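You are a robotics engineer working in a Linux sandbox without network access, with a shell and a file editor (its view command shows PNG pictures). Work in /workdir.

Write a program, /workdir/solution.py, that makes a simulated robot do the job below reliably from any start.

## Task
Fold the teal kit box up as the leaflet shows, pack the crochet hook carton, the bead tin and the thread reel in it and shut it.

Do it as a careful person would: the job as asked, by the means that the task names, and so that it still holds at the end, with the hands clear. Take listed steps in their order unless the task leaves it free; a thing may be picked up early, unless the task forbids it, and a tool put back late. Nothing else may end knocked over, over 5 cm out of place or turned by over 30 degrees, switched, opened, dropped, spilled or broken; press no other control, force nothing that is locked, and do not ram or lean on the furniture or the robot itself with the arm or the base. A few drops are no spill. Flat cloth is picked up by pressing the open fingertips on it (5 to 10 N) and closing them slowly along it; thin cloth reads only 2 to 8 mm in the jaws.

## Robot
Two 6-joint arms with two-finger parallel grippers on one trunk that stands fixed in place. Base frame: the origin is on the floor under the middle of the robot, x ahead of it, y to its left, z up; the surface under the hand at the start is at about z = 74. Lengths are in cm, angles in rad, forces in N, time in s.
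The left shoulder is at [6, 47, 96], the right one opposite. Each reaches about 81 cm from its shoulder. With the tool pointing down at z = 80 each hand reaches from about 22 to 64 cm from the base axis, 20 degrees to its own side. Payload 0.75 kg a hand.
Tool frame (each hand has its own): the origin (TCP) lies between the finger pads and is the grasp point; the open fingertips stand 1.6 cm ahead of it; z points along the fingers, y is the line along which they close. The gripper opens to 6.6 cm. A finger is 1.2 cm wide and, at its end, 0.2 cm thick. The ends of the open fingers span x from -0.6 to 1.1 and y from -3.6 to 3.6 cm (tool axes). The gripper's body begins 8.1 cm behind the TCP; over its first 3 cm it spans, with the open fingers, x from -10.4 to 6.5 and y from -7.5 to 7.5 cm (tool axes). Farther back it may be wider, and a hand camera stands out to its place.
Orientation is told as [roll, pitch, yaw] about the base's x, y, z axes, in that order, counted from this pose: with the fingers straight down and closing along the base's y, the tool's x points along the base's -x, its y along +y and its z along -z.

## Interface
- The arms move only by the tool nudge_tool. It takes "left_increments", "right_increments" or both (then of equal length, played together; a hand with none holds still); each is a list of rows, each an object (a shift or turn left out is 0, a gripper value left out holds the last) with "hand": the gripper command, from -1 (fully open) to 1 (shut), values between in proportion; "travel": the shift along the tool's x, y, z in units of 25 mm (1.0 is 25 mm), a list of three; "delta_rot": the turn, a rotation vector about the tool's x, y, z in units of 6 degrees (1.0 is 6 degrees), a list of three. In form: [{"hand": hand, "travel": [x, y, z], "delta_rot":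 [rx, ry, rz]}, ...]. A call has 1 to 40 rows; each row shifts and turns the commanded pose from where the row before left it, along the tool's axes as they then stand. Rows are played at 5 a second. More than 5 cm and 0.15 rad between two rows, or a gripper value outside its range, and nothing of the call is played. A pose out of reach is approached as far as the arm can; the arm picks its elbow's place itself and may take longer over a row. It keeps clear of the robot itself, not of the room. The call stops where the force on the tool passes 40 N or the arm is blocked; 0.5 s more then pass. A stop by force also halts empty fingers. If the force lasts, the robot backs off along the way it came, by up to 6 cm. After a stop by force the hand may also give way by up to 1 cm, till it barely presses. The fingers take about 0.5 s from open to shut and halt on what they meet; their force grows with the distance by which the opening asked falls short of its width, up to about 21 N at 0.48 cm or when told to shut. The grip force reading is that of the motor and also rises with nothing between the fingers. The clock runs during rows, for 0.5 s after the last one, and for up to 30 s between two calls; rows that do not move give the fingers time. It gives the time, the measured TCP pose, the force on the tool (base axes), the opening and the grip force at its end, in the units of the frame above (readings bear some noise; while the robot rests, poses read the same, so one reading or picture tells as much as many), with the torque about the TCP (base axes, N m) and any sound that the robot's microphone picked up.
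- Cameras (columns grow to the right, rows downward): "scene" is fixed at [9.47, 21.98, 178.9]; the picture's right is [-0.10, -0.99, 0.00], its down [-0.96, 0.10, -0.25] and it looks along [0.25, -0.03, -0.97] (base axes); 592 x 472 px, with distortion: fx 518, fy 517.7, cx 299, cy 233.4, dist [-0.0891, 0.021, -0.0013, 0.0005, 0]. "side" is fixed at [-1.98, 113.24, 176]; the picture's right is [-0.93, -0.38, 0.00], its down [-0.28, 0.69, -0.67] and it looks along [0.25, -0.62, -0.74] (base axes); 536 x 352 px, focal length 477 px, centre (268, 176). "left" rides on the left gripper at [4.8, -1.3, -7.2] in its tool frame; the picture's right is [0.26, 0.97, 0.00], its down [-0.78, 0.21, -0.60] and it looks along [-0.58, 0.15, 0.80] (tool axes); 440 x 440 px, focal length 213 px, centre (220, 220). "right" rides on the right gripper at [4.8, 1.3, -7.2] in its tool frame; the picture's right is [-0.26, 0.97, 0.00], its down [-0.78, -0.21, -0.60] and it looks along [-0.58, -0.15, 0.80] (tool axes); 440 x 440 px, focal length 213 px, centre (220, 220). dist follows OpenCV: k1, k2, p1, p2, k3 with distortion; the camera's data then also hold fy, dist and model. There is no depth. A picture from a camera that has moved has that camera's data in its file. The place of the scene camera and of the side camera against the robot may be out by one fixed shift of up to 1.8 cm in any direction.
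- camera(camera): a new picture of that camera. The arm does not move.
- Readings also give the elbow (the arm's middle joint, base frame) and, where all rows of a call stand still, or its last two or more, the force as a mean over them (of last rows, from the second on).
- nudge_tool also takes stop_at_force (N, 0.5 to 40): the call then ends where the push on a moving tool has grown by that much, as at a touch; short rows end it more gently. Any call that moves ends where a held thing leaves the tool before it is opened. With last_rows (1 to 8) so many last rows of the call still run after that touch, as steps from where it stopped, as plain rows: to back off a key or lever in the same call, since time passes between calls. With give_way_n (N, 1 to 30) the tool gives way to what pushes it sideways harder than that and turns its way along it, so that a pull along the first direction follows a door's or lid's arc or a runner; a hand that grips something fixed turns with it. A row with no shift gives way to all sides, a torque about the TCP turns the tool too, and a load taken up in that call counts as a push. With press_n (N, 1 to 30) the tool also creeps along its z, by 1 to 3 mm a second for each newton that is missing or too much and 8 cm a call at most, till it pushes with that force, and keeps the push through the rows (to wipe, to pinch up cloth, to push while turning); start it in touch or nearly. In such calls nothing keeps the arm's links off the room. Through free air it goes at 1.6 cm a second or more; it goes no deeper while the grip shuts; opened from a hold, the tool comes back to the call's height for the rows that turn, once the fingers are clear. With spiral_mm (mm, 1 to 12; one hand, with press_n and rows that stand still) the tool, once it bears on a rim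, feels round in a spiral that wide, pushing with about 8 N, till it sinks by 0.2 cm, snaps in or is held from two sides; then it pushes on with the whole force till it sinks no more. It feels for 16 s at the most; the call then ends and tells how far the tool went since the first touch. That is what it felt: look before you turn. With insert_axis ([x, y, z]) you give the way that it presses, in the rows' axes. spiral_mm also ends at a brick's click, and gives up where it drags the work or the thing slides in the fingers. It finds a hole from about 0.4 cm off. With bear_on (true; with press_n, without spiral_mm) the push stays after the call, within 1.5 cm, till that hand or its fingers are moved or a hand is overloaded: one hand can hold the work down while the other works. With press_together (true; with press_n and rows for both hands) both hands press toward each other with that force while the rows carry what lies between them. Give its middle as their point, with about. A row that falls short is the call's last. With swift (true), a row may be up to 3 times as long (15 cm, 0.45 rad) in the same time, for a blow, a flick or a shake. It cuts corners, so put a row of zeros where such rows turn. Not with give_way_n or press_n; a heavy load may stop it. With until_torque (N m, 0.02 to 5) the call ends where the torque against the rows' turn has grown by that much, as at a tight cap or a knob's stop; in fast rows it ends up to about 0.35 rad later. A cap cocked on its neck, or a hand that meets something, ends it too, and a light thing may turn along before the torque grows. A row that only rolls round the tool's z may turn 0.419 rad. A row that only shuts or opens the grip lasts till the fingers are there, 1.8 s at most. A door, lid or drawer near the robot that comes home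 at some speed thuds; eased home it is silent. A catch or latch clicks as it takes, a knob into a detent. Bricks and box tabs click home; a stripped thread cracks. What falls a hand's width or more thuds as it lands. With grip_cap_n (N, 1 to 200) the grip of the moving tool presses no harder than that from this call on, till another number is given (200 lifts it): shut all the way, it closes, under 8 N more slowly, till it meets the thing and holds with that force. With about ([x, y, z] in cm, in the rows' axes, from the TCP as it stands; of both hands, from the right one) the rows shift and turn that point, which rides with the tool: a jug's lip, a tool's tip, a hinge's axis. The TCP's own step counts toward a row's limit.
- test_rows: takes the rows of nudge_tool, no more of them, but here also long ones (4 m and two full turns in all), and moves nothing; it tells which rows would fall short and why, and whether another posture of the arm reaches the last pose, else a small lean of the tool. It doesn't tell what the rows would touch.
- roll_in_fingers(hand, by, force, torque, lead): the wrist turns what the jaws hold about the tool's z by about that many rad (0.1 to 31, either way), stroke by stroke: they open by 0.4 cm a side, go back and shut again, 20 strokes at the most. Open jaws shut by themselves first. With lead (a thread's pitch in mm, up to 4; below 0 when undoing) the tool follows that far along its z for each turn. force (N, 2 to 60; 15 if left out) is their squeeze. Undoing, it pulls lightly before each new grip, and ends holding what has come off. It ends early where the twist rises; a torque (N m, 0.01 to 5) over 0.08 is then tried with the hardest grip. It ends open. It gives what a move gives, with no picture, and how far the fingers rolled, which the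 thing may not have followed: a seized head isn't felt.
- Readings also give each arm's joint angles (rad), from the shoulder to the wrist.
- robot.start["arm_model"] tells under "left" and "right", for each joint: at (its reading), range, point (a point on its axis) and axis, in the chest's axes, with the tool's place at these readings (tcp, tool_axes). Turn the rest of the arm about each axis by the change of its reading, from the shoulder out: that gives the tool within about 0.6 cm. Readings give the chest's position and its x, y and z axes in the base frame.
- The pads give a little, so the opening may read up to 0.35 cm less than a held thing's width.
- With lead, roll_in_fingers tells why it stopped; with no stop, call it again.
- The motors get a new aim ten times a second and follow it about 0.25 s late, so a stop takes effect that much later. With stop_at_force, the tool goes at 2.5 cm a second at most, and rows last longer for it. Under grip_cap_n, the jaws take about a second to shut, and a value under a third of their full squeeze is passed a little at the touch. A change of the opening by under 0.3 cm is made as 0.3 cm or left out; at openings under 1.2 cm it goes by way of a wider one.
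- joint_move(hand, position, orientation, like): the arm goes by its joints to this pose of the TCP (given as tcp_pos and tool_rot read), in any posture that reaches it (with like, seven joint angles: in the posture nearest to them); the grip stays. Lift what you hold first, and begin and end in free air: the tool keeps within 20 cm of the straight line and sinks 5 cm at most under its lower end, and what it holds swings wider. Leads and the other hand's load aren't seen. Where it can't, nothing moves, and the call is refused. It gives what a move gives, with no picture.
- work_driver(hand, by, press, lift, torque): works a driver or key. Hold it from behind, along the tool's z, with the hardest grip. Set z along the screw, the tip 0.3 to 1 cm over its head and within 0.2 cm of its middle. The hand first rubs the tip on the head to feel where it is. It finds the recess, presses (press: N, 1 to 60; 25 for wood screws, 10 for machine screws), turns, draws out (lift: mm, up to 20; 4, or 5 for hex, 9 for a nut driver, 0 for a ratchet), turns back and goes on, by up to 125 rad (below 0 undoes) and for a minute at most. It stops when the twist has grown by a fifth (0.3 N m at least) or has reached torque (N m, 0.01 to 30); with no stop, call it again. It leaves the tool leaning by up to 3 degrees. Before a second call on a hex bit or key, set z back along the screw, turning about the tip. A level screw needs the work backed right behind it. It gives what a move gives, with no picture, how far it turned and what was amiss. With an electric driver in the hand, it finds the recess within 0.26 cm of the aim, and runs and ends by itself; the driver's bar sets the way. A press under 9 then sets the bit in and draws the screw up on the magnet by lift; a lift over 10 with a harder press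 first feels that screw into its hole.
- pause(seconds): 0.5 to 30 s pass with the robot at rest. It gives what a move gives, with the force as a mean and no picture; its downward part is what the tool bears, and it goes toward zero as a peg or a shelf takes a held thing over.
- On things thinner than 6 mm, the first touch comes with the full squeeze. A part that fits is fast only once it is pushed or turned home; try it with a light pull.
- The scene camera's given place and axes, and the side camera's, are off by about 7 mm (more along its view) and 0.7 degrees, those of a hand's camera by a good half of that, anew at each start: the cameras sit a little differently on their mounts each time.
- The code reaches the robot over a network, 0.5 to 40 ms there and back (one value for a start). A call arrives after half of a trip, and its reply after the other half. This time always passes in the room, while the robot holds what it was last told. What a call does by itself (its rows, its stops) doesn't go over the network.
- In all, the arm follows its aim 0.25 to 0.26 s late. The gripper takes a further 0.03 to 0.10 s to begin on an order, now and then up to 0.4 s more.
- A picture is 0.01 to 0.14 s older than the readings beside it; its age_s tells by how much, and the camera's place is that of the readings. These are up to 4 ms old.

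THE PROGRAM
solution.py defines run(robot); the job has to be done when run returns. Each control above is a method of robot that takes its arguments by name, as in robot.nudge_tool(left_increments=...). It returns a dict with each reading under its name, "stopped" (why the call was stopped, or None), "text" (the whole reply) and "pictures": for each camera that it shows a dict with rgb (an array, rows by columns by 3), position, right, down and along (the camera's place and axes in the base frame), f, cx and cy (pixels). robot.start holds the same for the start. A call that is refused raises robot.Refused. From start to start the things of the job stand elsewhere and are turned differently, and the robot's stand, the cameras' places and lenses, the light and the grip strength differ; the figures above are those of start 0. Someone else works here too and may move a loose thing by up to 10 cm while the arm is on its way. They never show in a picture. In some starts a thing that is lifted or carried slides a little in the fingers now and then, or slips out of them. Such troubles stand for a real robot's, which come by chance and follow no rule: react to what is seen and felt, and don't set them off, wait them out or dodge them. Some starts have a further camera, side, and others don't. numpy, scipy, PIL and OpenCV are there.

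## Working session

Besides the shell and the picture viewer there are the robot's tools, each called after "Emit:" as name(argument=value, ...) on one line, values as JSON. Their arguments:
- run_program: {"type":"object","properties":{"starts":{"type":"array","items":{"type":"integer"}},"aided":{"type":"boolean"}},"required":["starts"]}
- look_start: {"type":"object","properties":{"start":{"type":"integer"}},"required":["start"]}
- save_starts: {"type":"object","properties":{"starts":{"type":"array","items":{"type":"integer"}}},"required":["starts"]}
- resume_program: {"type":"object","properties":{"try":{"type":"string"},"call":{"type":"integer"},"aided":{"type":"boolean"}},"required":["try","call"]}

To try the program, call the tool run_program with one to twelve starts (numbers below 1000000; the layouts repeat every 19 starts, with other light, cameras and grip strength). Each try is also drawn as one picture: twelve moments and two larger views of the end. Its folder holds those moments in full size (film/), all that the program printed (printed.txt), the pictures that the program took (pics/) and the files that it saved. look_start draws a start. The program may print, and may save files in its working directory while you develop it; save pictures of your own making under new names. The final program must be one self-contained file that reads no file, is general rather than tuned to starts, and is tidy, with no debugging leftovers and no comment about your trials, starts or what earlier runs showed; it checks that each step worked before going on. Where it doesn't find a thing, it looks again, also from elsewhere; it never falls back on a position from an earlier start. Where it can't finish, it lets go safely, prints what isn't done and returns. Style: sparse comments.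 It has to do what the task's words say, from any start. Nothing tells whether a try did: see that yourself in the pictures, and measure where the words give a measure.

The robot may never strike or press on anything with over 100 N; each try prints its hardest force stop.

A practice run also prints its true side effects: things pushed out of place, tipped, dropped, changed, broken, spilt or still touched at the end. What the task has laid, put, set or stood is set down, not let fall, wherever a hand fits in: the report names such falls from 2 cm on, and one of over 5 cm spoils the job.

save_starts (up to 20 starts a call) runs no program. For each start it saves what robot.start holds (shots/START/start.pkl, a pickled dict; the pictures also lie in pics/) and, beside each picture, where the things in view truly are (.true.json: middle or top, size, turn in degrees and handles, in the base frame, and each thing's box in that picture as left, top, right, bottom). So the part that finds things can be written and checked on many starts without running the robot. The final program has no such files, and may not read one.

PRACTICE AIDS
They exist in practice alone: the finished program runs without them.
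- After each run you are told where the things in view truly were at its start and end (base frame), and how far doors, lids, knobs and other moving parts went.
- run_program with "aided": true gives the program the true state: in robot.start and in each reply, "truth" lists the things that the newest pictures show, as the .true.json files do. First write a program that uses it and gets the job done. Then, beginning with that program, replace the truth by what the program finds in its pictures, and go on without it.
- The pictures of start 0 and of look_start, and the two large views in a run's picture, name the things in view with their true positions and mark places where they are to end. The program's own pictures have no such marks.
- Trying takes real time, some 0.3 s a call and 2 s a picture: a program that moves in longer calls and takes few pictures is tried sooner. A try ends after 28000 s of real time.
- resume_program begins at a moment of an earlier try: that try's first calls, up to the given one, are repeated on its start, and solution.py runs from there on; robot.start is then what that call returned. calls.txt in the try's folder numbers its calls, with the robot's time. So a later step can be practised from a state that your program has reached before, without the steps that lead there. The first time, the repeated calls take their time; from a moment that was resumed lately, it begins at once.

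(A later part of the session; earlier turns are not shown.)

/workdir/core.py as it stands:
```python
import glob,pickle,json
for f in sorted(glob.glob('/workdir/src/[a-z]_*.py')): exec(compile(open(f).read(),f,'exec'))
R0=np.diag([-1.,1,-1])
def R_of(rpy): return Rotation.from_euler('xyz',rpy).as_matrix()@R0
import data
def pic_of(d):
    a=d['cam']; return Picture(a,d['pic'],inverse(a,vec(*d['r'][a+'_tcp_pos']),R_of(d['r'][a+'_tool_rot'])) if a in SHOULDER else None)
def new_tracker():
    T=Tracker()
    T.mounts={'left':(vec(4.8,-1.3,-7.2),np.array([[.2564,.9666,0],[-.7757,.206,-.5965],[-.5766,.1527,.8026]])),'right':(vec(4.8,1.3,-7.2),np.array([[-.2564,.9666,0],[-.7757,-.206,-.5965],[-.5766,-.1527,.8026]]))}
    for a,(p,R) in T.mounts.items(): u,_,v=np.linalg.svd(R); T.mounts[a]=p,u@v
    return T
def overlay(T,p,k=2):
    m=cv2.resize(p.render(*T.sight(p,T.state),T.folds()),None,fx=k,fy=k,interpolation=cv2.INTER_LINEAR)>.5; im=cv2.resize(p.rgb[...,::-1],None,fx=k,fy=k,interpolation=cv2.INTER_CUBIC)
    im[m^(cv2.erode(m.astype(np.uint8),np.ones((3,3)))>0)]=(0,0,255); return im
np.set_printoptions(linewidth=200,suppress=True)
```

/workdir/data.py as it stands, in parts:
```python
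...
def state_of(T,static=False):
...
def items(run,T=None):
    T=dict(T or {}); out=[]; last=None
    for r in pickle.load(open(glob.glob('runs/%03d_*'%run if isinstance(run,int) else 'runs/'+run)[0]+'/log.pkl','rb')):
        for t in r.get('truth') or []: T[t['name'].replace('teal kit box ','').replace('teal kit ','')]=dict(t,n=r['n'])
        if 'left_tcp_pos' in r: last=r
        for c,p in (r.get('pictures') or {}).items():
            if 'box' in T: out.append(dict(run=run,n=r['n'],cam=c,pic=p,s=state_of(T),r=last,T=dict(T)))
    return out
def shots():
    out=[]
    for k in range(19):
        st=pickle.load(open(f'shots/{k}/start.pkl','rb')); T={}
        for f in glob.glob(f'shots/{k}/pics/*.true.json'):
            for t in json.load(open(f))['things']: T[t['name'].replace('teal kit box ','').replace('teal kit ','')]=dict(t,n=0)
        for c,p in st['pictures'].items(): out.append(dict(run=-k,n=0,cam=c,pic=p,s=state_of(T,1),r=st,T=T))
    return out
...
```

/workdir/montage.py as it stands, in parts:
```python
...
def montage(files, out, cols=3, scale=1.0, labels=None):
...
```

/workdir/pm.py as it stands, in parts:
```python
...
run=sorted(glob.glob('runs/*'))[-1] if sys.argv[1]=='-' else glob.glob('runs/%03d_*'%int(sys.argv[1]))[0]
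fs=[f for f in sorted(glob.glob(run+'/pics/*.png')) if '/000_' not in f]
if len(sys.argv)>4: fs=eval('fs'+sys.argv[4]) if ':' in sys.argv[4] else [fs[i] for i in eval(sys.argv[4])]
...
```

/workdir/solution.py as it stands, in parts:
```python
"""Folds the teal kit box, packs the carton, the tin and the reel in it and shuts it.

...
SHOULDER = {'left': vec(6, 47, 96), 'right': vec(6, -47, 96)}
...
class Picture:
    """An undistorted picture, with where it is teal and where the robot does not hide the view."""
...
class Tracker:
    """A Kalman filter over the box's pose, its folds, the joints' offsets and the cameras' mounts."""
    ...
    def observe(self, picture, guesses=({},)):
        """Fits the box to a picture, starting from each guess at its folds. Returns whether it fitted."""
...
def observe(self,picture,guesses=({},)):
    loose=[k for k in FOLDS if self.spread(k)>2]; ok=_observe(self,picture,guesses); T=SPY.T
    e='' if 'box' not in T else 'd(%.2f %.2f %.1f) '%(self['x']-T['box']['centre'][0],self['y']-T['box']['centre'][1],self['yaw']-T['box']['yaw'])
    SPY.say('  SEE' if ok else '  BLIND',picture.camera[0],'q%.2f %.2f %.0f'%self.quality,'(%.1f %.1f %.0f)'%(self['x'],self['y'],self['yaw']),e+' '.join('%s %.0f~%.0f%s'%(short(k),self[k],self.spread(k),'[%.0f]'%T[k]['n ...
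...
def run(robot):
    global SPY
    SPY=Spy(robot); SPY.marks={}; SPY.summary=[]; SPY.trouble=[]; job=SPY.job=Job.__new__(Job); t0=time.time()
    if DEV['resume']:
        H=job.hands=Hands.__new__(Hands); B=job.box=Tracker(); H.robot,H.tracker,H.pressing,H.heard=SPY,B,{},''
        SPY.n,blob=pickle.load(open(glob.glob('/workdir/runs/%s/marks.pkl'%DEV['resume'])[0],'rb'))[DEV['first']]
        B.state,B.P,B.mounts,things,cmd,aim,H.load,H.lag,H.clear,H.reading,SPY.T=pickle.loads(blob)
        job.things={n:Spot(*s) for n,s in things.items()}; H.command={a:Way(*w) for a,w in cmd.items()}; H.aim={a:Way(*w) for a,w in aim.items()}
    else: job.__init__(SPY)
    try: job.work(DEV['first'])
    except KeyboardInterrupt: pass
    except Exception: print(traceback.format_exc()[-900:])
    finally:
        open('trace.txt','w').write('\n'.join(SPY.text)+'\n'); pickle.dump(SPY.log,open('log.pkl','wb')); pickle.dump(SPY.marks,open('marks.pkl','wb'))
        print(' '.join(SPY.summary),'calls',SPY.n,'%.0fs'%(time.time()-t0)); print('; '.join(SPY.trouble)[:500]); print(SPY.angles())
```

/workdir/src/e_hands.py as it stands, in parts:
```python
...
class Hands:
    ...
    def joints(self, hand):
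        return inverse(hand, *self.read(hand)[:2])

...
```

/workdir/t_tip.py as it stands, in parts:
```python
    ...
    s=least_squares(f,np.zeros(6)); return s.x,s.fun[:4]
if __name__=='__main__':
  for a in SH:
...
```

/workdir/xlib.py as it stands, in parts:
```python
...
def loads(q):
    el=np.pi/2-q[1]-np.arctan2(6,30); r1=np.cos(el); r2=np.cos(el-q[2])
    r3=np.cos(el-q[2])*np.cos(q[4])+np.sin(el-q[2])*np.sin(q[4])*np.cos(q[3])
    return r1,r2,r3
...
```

```bash
cd /workdir; cut -c1-170 runs/049*/trace.txt | grep -v "\. travel" | head -90
```

```text
  0 == 0 find the blank
 20   SEE l q0.01 0.00 3 (43.6 23.0 -20) d(0.13 -0.81 0.5) 
 20   SEE l q0.00 0.00 4 (43.8 23.1 -19) d(0.33 -0.70 0.5) 
 20   SEE l q0.01 0.00 1 (43.7 23.1 -20) d(0.17 -0.70 0.2) 
 20   SEE l q0.00 0.00 2 (43.5 23.2 -20) d(-0.03 -0.63 0.0) 
 20   SEE l q0.01 0.00 0 (43.5 23.2 -20) d(-0.03 -0.60 0.1) 
 20   SEE l q0.00 0.00 1 (43.4 23.3 -20) d(-0.08 -0.55 0.2) 
 20   SEE l q0.00 0.00 1 (43.4 23.3 -20) d(-0.07 -0.53 0.2) 
 37   SEE r q0.00 0.00 13 (43.5 23.3 -20) d(0.01 -0.50 0.1) 
 37   SEE r q0.00 0.00 2 (43.6 23.4 -20) d(0.09 -0.39 0.4) 
 37   SEE r q0.01 0.00 5 (43.6 23.5 -20) d(0.12 -0.30 0.5) 
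 37   SEE r q0.00 0.00 1 (43.6 23.5 -19) d(0.13 -0.34 0.5) 
 37   SEE r q0.00 0.00 1 (43.6 23.5 -20) d(0.13 -0.34 0.5) 
 37   SEE r q0.00 0.01 1 (43.6 23.4 -19) d(0.13 -0.37 0.5) 
 37   SEE r q0.00 0.01 3 (43.6 23.4 -20) d(0.08 -0.42 0.4) 
 37 -- calls 37  box [43.5, 23.8, 74.1] -20.0 t0
 37 == 1 make room
 37 find_things
 39   THINGS r reel [47.4 -2.8] h153 [ 0.6 -0.5] tin [33.5 -1.2] h90 [ 0.5 -0.5] carton [ 40.3 -15.1] h4 [ 0.7 -0.4]
 39 carry right carton Spot(xy=array([ 51., -15.]), heading=90)
 41   THINGS r carton [ 40.3 -14.9] h4 [ 0.7 -0.2]
 43   . carry  R3 (9.57 -37.17 0.86) g4.60/0 F[3, 2, 4]  box [43.5, 23.8, 74.1] -20.0 t0
 44   . carry  R1 (9.45 -37.19 0.68) g2.50/11 F[-1, -1, 5]  box [43.5, 23.8, 74.1] -20.0 t0
 45   . carry  R21 (19.61 -33.54 2.98) g2.50/10 F[-1, 0, 4]  box [43.5, 23.8, 74.1] -20.0 t0
 46   . carry  R4 (19.90 -33.61 0.79) g2.50/11 F[3, 2, 3]  box [43.5, 23.8, 74.1] -20.0 t0
 47   . carry  R1 (19.90 -33.66 0.68) g3.61/0 F[0, 0, 4]  box [43.5, 23.8, 74.1] -20.0 t0
 48   . carry  R5 (20.16 -33.95 7.35) g3.61/0 F[-1, -2, -8]  box [43.5, 23.8, 74.1] -20.0 t0
 48 carry right tin Spot(xy=array([ 33., -24.]), heading=0)
 50   THINGS r tin [33.4 -1. ] h135 [ 0.4 -0.3]
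 52   . carry  R4 (-1.26 -26.51 0.36) g6.60/0 F[1, 2, 3]  box [43.5, 23.8, 74.1] -20.0 t0
 53   . carry  R1 (-1.27 -26.58 0.18) g4.80/10 F[0, 0, 6]  box [43.5, 23.8, 74.1] -20.0 t0
 54   . carry  R15 (5.89 -48.39 2.58) g4.80/10 F[0, 1, 4]  box [43.5, 23.8, 74.1] -20.0 t0
 55   . carry  R4 (5.86 -47.88 0.23) g4.80/10 F[-7, -7, 4]  box [43.5, 23.8, 74.1] -20.0 t0
 56   . carry  R1 (5.84 -47.77 0.17) g5.89/0 F[-4, -4, 4]  box [43.5, 23.8, 74.1] -20.0 t0
 57   . carry  R5 (5.81 -48.00 7.52) g5.89/0 F[0, -1, -9]  box [43.5, 23.8, 74.1] -20.0 t0
 57 carry right reel Spot(xy=array([51., -3.]), heading=0)
 59   THINGS r reel [47.1 -2.8] h90 [ 0.3 -0.5]
 61   . carry  R4 (12.14 -23.21 0.65) g6.19/0 F[-14, -12, 4]  box [43.5, 23.8, 74.1] -20.0 t0
 62   . carry  R1 (12.25 -23.10 0.72) g4.08/11 F[-12, -12, 4]  box [43.5, 23.8, 74.1] -20.0 t0
 63   . carry  R5 (15.58 -22.49 3.06) g4.08/11 F[-10, -9, 3]  box [43.5, 23.8, 74.1] -20.0 t0
 64   . carry  R4 (16.11 -21.96 0.95) g4.08/11 F[-16, -13, 4]  box [43.5, 23.8, 74.1] -20.0 t0
 65   . carry  R1 (16.23 -21.80 1.03) g5.17/0 F[-9, -8, 4]  box [43.5, 23.8, 74.1] -20.0 t0
 66   . carry  R5 (16.24 -22.19 7.47) g5.17/0 F[-1, -2, -8]  box [43.5, 23.8, 74.1] -20.0 t0
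 66 -- calls 29  box [43.5, 23.8, 74.1] -20.0 t0
 66 == 2 fold the near side
 66 slide_box [43.6, 19.0] 1.2
 69   . slide_box  L6 (-0.34 4.04 -0.09) g5.47/0 F[-4, 3, 14]  box [43.5, 23.8, 74.1] -20.0 t0
 70   . slide_box  L12 (-0.22 0.37 -0.06) g5.42/0 F[-6, 10, 13]  box [43.3, 20.6, 74.1] -17.0 t0
 71   . slide_box  L8 (0.02 -0.28 7.28) g5.50/0 F[-2, 2, -7]  box [43.2, 20.4, 74.1] -17.0 t0
 73   SEE l q0.00 0.01 12 (44.4 18.8 -17) d(1.25 -1.62 0.2) 
 75   . slide_box  L6 (-0.25 4.20 -0.07) g5.49/0 F[1, 0, 14]  box [43.2, 20.4, 74.1] -17.0 t0
 76   . slide_box  L12 (-2.21 3.98 -0.07) g5.49/0 F[13, -7, 2]  box [41.9, 20.7, 74.1] -16.0 t0
 77   . slide_box  L8 (-2.10 3.88 7.15) g5.50/0 F[0, 1, -6]  box [41.9, 20.7, 74.1] -16.0 t0
 79   SEE l q0.00 0.00 10 (43.2 19.1 -15) d(1.28 -1.56 0.8) 
 81   . slide_box  L6 (-0.17 4.24 -0.06) g5.47/0 F[6, -3, 17]  box [41.9, 20.7, 74.1] -16.0 t0
 82   . slide_box  L12 (-0.92 4.04 -0.05) g5.49/0 F[11, -5, 0]  box [41.4, 20.7, 74.1] -15.0 t0
 83   . slide_box  L8 (-0.63 3.97 7.29) g5.50/0 F[-1, 1, -6]  box [41.4, 20.7, 74.1] -15.0 t0
 85   SEE l q0.00 0.00 9 (42.6 19.2 -15) d(1.22 -1.52 0.2) 
 87   . slide_box  L6 (-0.37 4.30 -0.07) g5.47/0 F[-5, 3, 16]  box [41.4, 20.7, 74.1] -15.0 t0
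 88   . slide_box  L6 (-0.62 4.24 -0.08) g5.44/0 F[-4, 6, 18]  box [41.5, 20.6, 74.1] -15.0 t0
 89   . slide_box  L8 (-0.03 3.91 7.01) g5.50/0 F[-2, 1, -7]  box [41.6, 20.5, 74.1] -15.0 t0
 91   SEE l q0.00 0.00 9 (42.8 19.1 -14) d(1.20 -1.41 0.6) 
 93   . slide_box  L6 (-0.29 4.29 -0.08) g5.49/0 F[0, 0, 18]  box [41.6, 20.5, 74.1] -15.0 t0
 94   . slide_box  L6 (-0.55 4.16 -0.05) g5.47/0 F[9, -3, 2]  box [41.5, 20.5, 74.1] -15.0 t0
 95   . slide_box  L8 (-0.13 3.81 7.26) g5.50/0 F[-1, 1, -7]  box [41.5, 20.5, 74.1] -15.0 t0
 97   SEE l q0.00 0.00 9 (42.7 19.1 -14) d(1.21 -1.41 0.7) 
 99   . slide_box  L6 (-0.29 4.26 -0.09) g5.47/0 F[-6, 3, 17]  box [41.5, 20.5, 74.1] -15.0 t0
100   . slide_box  L6 (-0.53 4.22 -0.08) g5.47/0 F[5, -1, 11]  box [41.5, 20.5, 74.1] -15.0 t0
101   . slide_box  L8 (-0.16 4.12 7.19) g5.50/0 F[-1, 2, -7]  box [41.6, 20.5, 74.1] -15.0 t0
103   SEE l q0.00 0.00 9 (42.8 19.1 -14) d(1.17 -1.44 0.8) 
103 SETBACK slide_box the box does not slide to its place
104   .   L3 (-0.98 3.51 14.78) g6.60/0 F[0, -1, 2]  box [41.6, 20.5, 74.1] -15.0 t0
105   .   R3 (1.44 -64.89 21.84) g6.58/0 F[7, 2, 4]  box [41.6, 20.5, 74.1] -15.0 t0
105 slide_box [42.8, 19.0] 1.2
107   . slide_box  L6 (-0.18 4.28 -0.07) g5.49/0 F[5, -3, 16]  box [41.6, 20.5, 74.1] -15.0 t0
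108   . slide_box  L6 (-1.31 4.14 -0.06) g5.47/0 F[13, -6, 1]  box [41.1, 20.5, 74.1] -15.0 t0
109   . slide_box  L8 (-1.06 3.84 7.21) g5.50/0 F[-2, 1, -8]  box [41.1, 20.4, 74.1] -15.0 t0
111   SEE l q0.00 0.00 8 (42.2 18.9 -14) d(1.08 -1.48 0.8) 
113   . slide_box  L6 (-0.29 4.18 -0.07) g5.49/0 F[-6, 4, 16]  box [41.1, 20.4, 74.1] -15.0 t0
114   . slide_box  L6 (-0.67 4.20 -0.06) g5.50/0 F[10, -7, 1]  box [40.8, 20.6, 74.1] -15.0 t0
115   . slide_box  L8 (-0.44 4.28 7.14) g5.50/0 F[-2, 1, -8]  box [40.8, 20.6, 74.1] -15.0 t0
117   SEE l q0.00 0.00 9 (41.9 19.2 -14) d(1.13 -1.43 0.9) 
119   . slide_box  L6 (-0.10 4.20 -0.06) g5.49/0 F[6, -2, 15]  box [40.8, 20.6, 74.1] -15.0 t0
120   . slide_box  L6 (-0.58 4.22 -0.07) g5.46/0 F[2, 1, 13]  box [40.8, 20.5, 74.1] -15.0 t0
121   . slide_box  L8 (-0.04 3.93 7.22) g5.50/0 F[-1, 1, -7]  box [40.9, 20.4, 74.1] -14.0 t0
123   SEE l q0.00 0.00 8 (42.0 19.1 -14) d(1.09 -1.33 0.1) 
125   . slide_box  L6 (-0.36 4.41 -0.07) g5.47/0 F[6, -2, 16]  box [40.9, 20.4, 74.1] -14.0 t0
126   . slide_box  L6 (-0.55 4.27 -0.07) g5.46/0 F[6, -2, 4]  box [40.9, 20.3, 74.1] -14.0 t0
127   . slide_box  L8 (-0.19 4.08 7.35) g5.50/0 F[-2, 1, -7]  box [40.9, 20.3, 74.1] -14.0 t0
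129   SEE l q0.00 0.00 8 (42.1 18.9 -14) d(1.24 -1.39 0.4) 
```

```bash
cd /workdir; cat > rl.py <<'E'
from core import *
class Run:
    def __init__(s,run):
        s.dir=sorted(glob.glob('/workdir/runs/%s*'%run))[-1]; s.L=pickle.load(open(s.dir+'/log.pkl','rb')); s.marks=pickle.load(open(s.dir+'/marks.pkl','rb'))
        m=pickle.loads(s.marks[max(s.marks)][1]); s.mounts,s.clear=m[2],m[8]; s.shots={r['n']:r for r in s.L if 'camera' in r}
        s.files=dict(zip(s.shots,[f for f in sorted(glob.glob(s.dir+'/pics/*.png')) if '/000_' not in f][-len(s.shots):]))
    def picture(s,n):
        r=s.shots[n]; return Picture(r['camera'],dict(r['data'],rgb=cv2.imread(s.files[n])[...,::-1].copy()),r['joints'],s.clear.get(r['camera'],1))
    def tracker(s,n):
        T=Tracker(); T.mounts=s.mounts; T.state,T.P=s.shots[n]['state'].copy(),s.shots[n]['P'].copy(); return T
    def truth(s,n):
        T={}
        for r in s.L:
            if r['n']<=n:
                for t in r.get('truth') or []: T[t['name'].replace('teal kit box ','').replace('teal kit ','')]=dict(t,n=r['n'])
        return data.state_of(T)
if __name__=='__main__':
    import sys
    from montage import montage
    R=Run(sys.argv[1]); ims=[]; N=[int(a) for a in sys.argv[3:]]
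    for n in N:
        p,T=R.picture(n),R.tracker(n)
        if p.camera in SHOULDER: ok=T.observe(p); print(n,ok,np.round(T.quality,2))
        im=overlay(T,p,1.5 if 0 else 1); ims.append(im[::-1,::-1].copy() if p.camera in SHOULDER else im)
    montage(ims,'v/m.png',int(sys.argv[2]),1.0 if len(N)>3 else 1.3,list(map(str,N)))
E
ls runs/049*/pics | head -12 | tr '\n' ' '; ls -l --time-style=full-iso runs/048*/printed.txt runs/048*/solution.py | awk '{print $7,$9}'; tail -1 runs/048*/calls.txt; python3 rl.py 049 3 6 8 41 73 79 85
```

```text
000_left.json 000_left.png 000_right.json 000_right.png 000_scene.json 000_scene.png 000_side.json 000_side.png 004_scene.json 004_scene.png 006_left.json 006_left.png 10:00:48.092141222 runs/048_start12/printed.txt
09:58:52.042651273 runs/048_start12/solution.py
10:00:35.576140694 runs/048_start15/printed.txt
09:58:51.924218238 runs/048_start15/solution.py
10:00:22.684140150 runs/048_start2/printed.txt
09:58:52.169540524 runs/048_start2/solution.py
10:00:34.504140649 runs/048_start4/printed.txt
09:58:51.790963333 runs/048_start4/solution.pytail: option used in invalid context -- 1
Traceback (most recent call last):
  File "/workdir/rl.py", line 22, in <module>
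    p,T=R.picture(n),R.tracker(n)
        ~~~~~~~~~^^^
  File "/workdir/rl.py", line 8, in picture
    r=s.shots[n]; return Picture(r['camera'],dict(r['data'],rgb=cv2.imread(s.files[n])[...,::-1].copy()),r['joints'],s.clear.get(r['camera'],1))
      ~~~~~~~^^^
KeyError: 6
```

View /workdir/v/m.png

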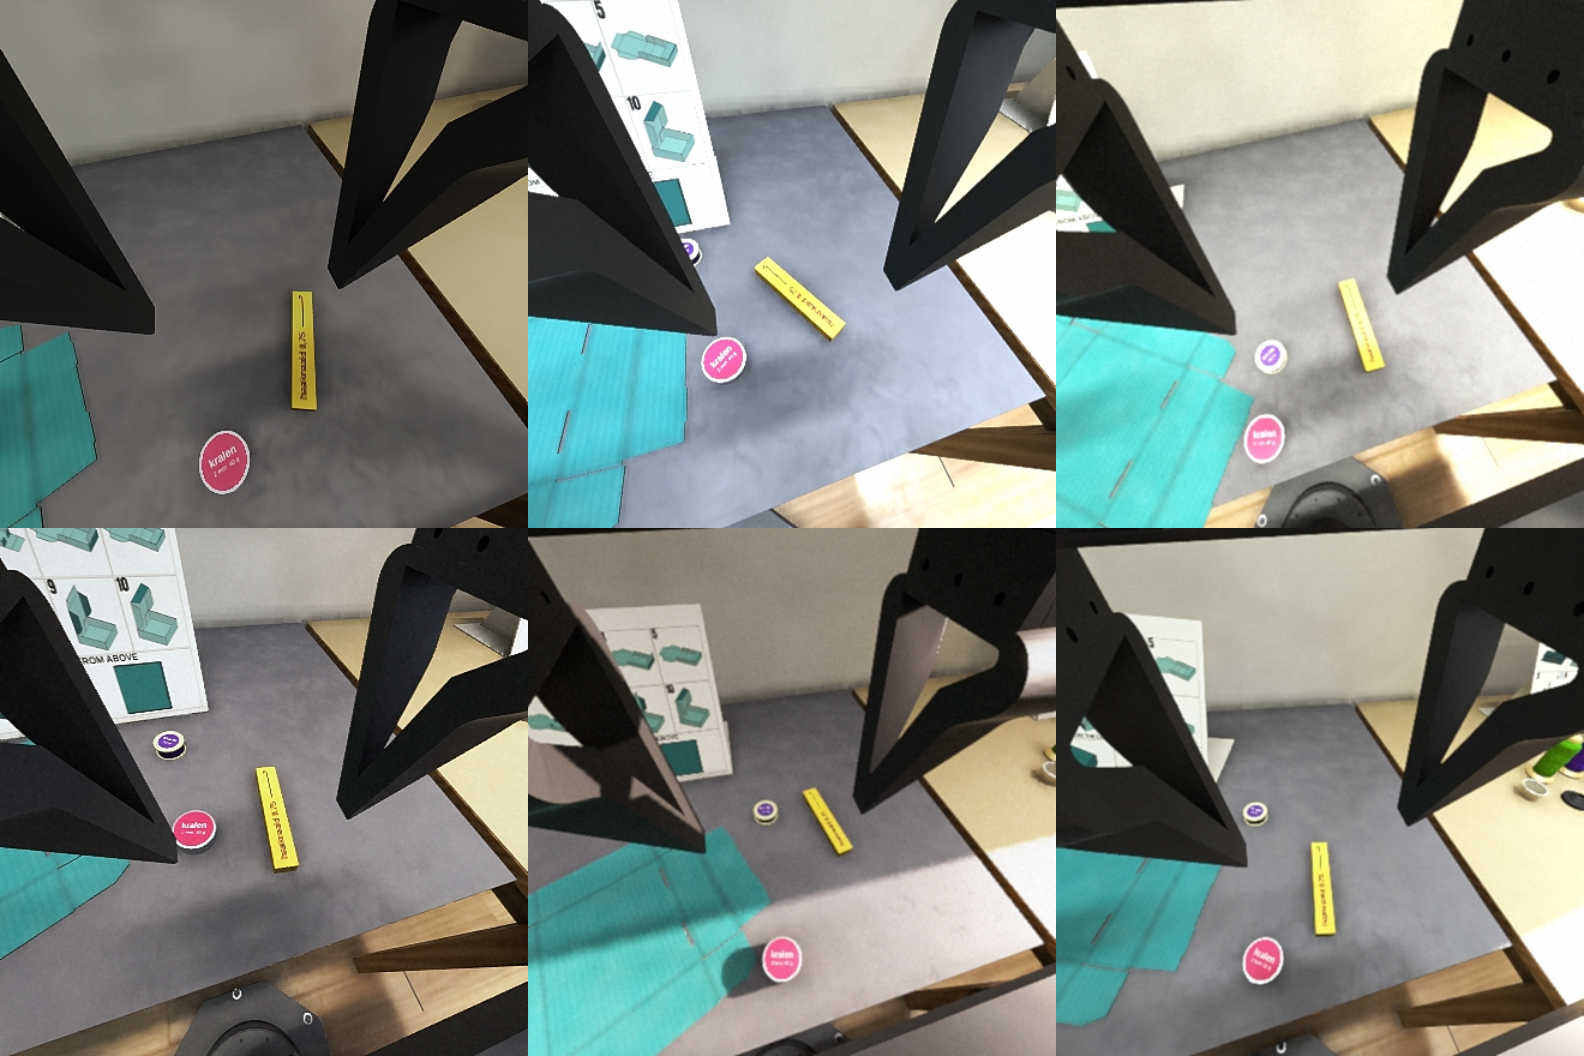

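```bash
cd /workdir; python3 rl.py 049 3 7 9 41 73 79 85; python3 - <<'E'
from rl import *
R=Run('049'); T=R.tracker(73)
for a in SHOULDER: print(a,T.state[T.index[a]].round(2),R.mounts[a][0].round(2))
print(list(R.shots)[:20])
for n in list(R.shots)[1:8]+[73,79]:
    p=R.picture(n); print(n,p.joints.round(2),np.round([R.L[n-1]['left_joint angles']],2), R.shots[n]['data'].get('age_s'))
E
```

```text
7 True [0.  0.  1.9]
left [ 1.56  0.36 -0.21 -4.2  -0.03  1.38 -0.22  0.06 -0.11  0.09 -0.01  0.44] [ 4.7  -1.26 -7.21]
right [ 1.81  1.24 -0.8  -6.53 -0.43  1.8   0.14  0.26 -0.05  0.06  0.14 -0.03] [ 4.83  1.22 -7.36]
[3, 5, 7, 10, 12, 15, 17, 19, 22, 24, 27, 30, 32, 34, 36, 39, 41, 50, 59, 73]
5 [-0.56  0.2   1.74 -0.13  1.02  0.02] [[ 0.56  0.2   0.    1.94  0.13  1.02 -0.02]] 0.026
7 [ 0.02  0.08  2.32 -2.21  0.37 -1.68] [[-0.02  0.08  0.    2.51  2.22  0.37  1.67]] 0.024
10 [-0.52 -0.19  2.55  1.74  0.4  -1.27] [[ 0.52 -0.19  0.    2.74 -1.74  0.4   1.27]] 0.049
12 [-1.11  0.75  0.82  0.28  1.42 -1.64] [[ 1.11  0.76  0.    1.01 -0.28  1.42  1.64]] 0.05
15 [-0.93  0.19  2.05  1.14  0.48  2.69] [[ 0.93  0.19  0.    2.25 -1.14  0.48 -2.69]] 0.035
17 [-0.17 -0.12  2.27 -0.9   0.55  1.9 ] [[ 0.18 -0.12  0.    2.46  0.9   0.55 -1.9 ]] 0.038
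19 [-1.05  0.46  1.69  1.05  0.91 -2.29] [[ 1.05  0.46  0.    1.89 -1.04  0.91  2.29]] 0.041
73 [-0.62  0.31  1.48  0.08  1.07 -0.03] [[ 0.62  0.31  0.    1.68 -0.08  1.07  0.03]] 0.022
79 [-0.61  0.3   1.48  0.08  1.07 -0.03] [[ 0.61  0.31  0.    1.68 -0.08  1.08  0.03]] 0.02Traceback (most recent call last):
  File "/workdir/rl.py", line 22, in <module>
    p,T=R.picture(n),R.tracker(n)
        ~~~~~~~~~^^^
  File "/workdir/rl.py", line 8, in picture
    r=s.shots[n]; return Picture(r['camera'],dict(r['data'],rgb=cv2.imread(s.files[n])[...,::-1].copy()),r['joints'],s.clear.get(r['camera'],1))
      ~~~~~~~^^^
KeyError: 9
```

View /workdir/v/m.png

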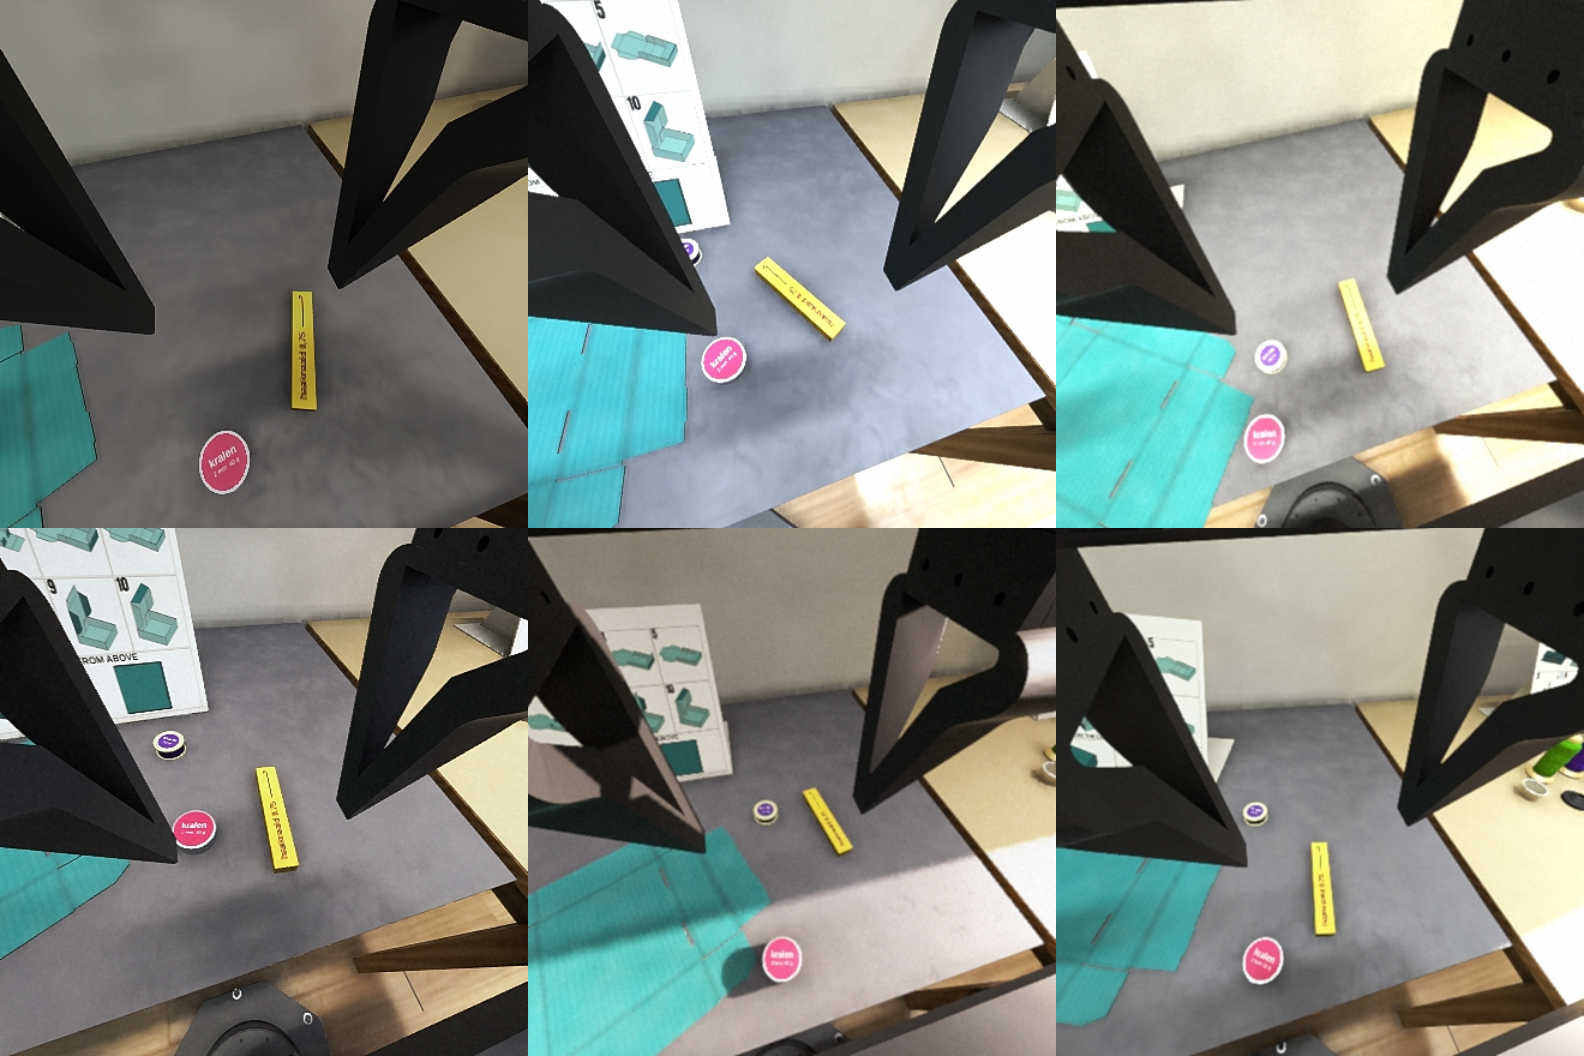

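```bash
cd /workdir; python3 rl.py 049 3 5 7 12 41 73 79
```

```text
5 True [0.01 0.   2.88]
7 True [0.  0.  1.9]
12 True [0.   0.   3.46]
41 True [0.   0.   0.09]
73 True [ 0.    0.01 11.86]
79 True [0.   0.   9.54]
```

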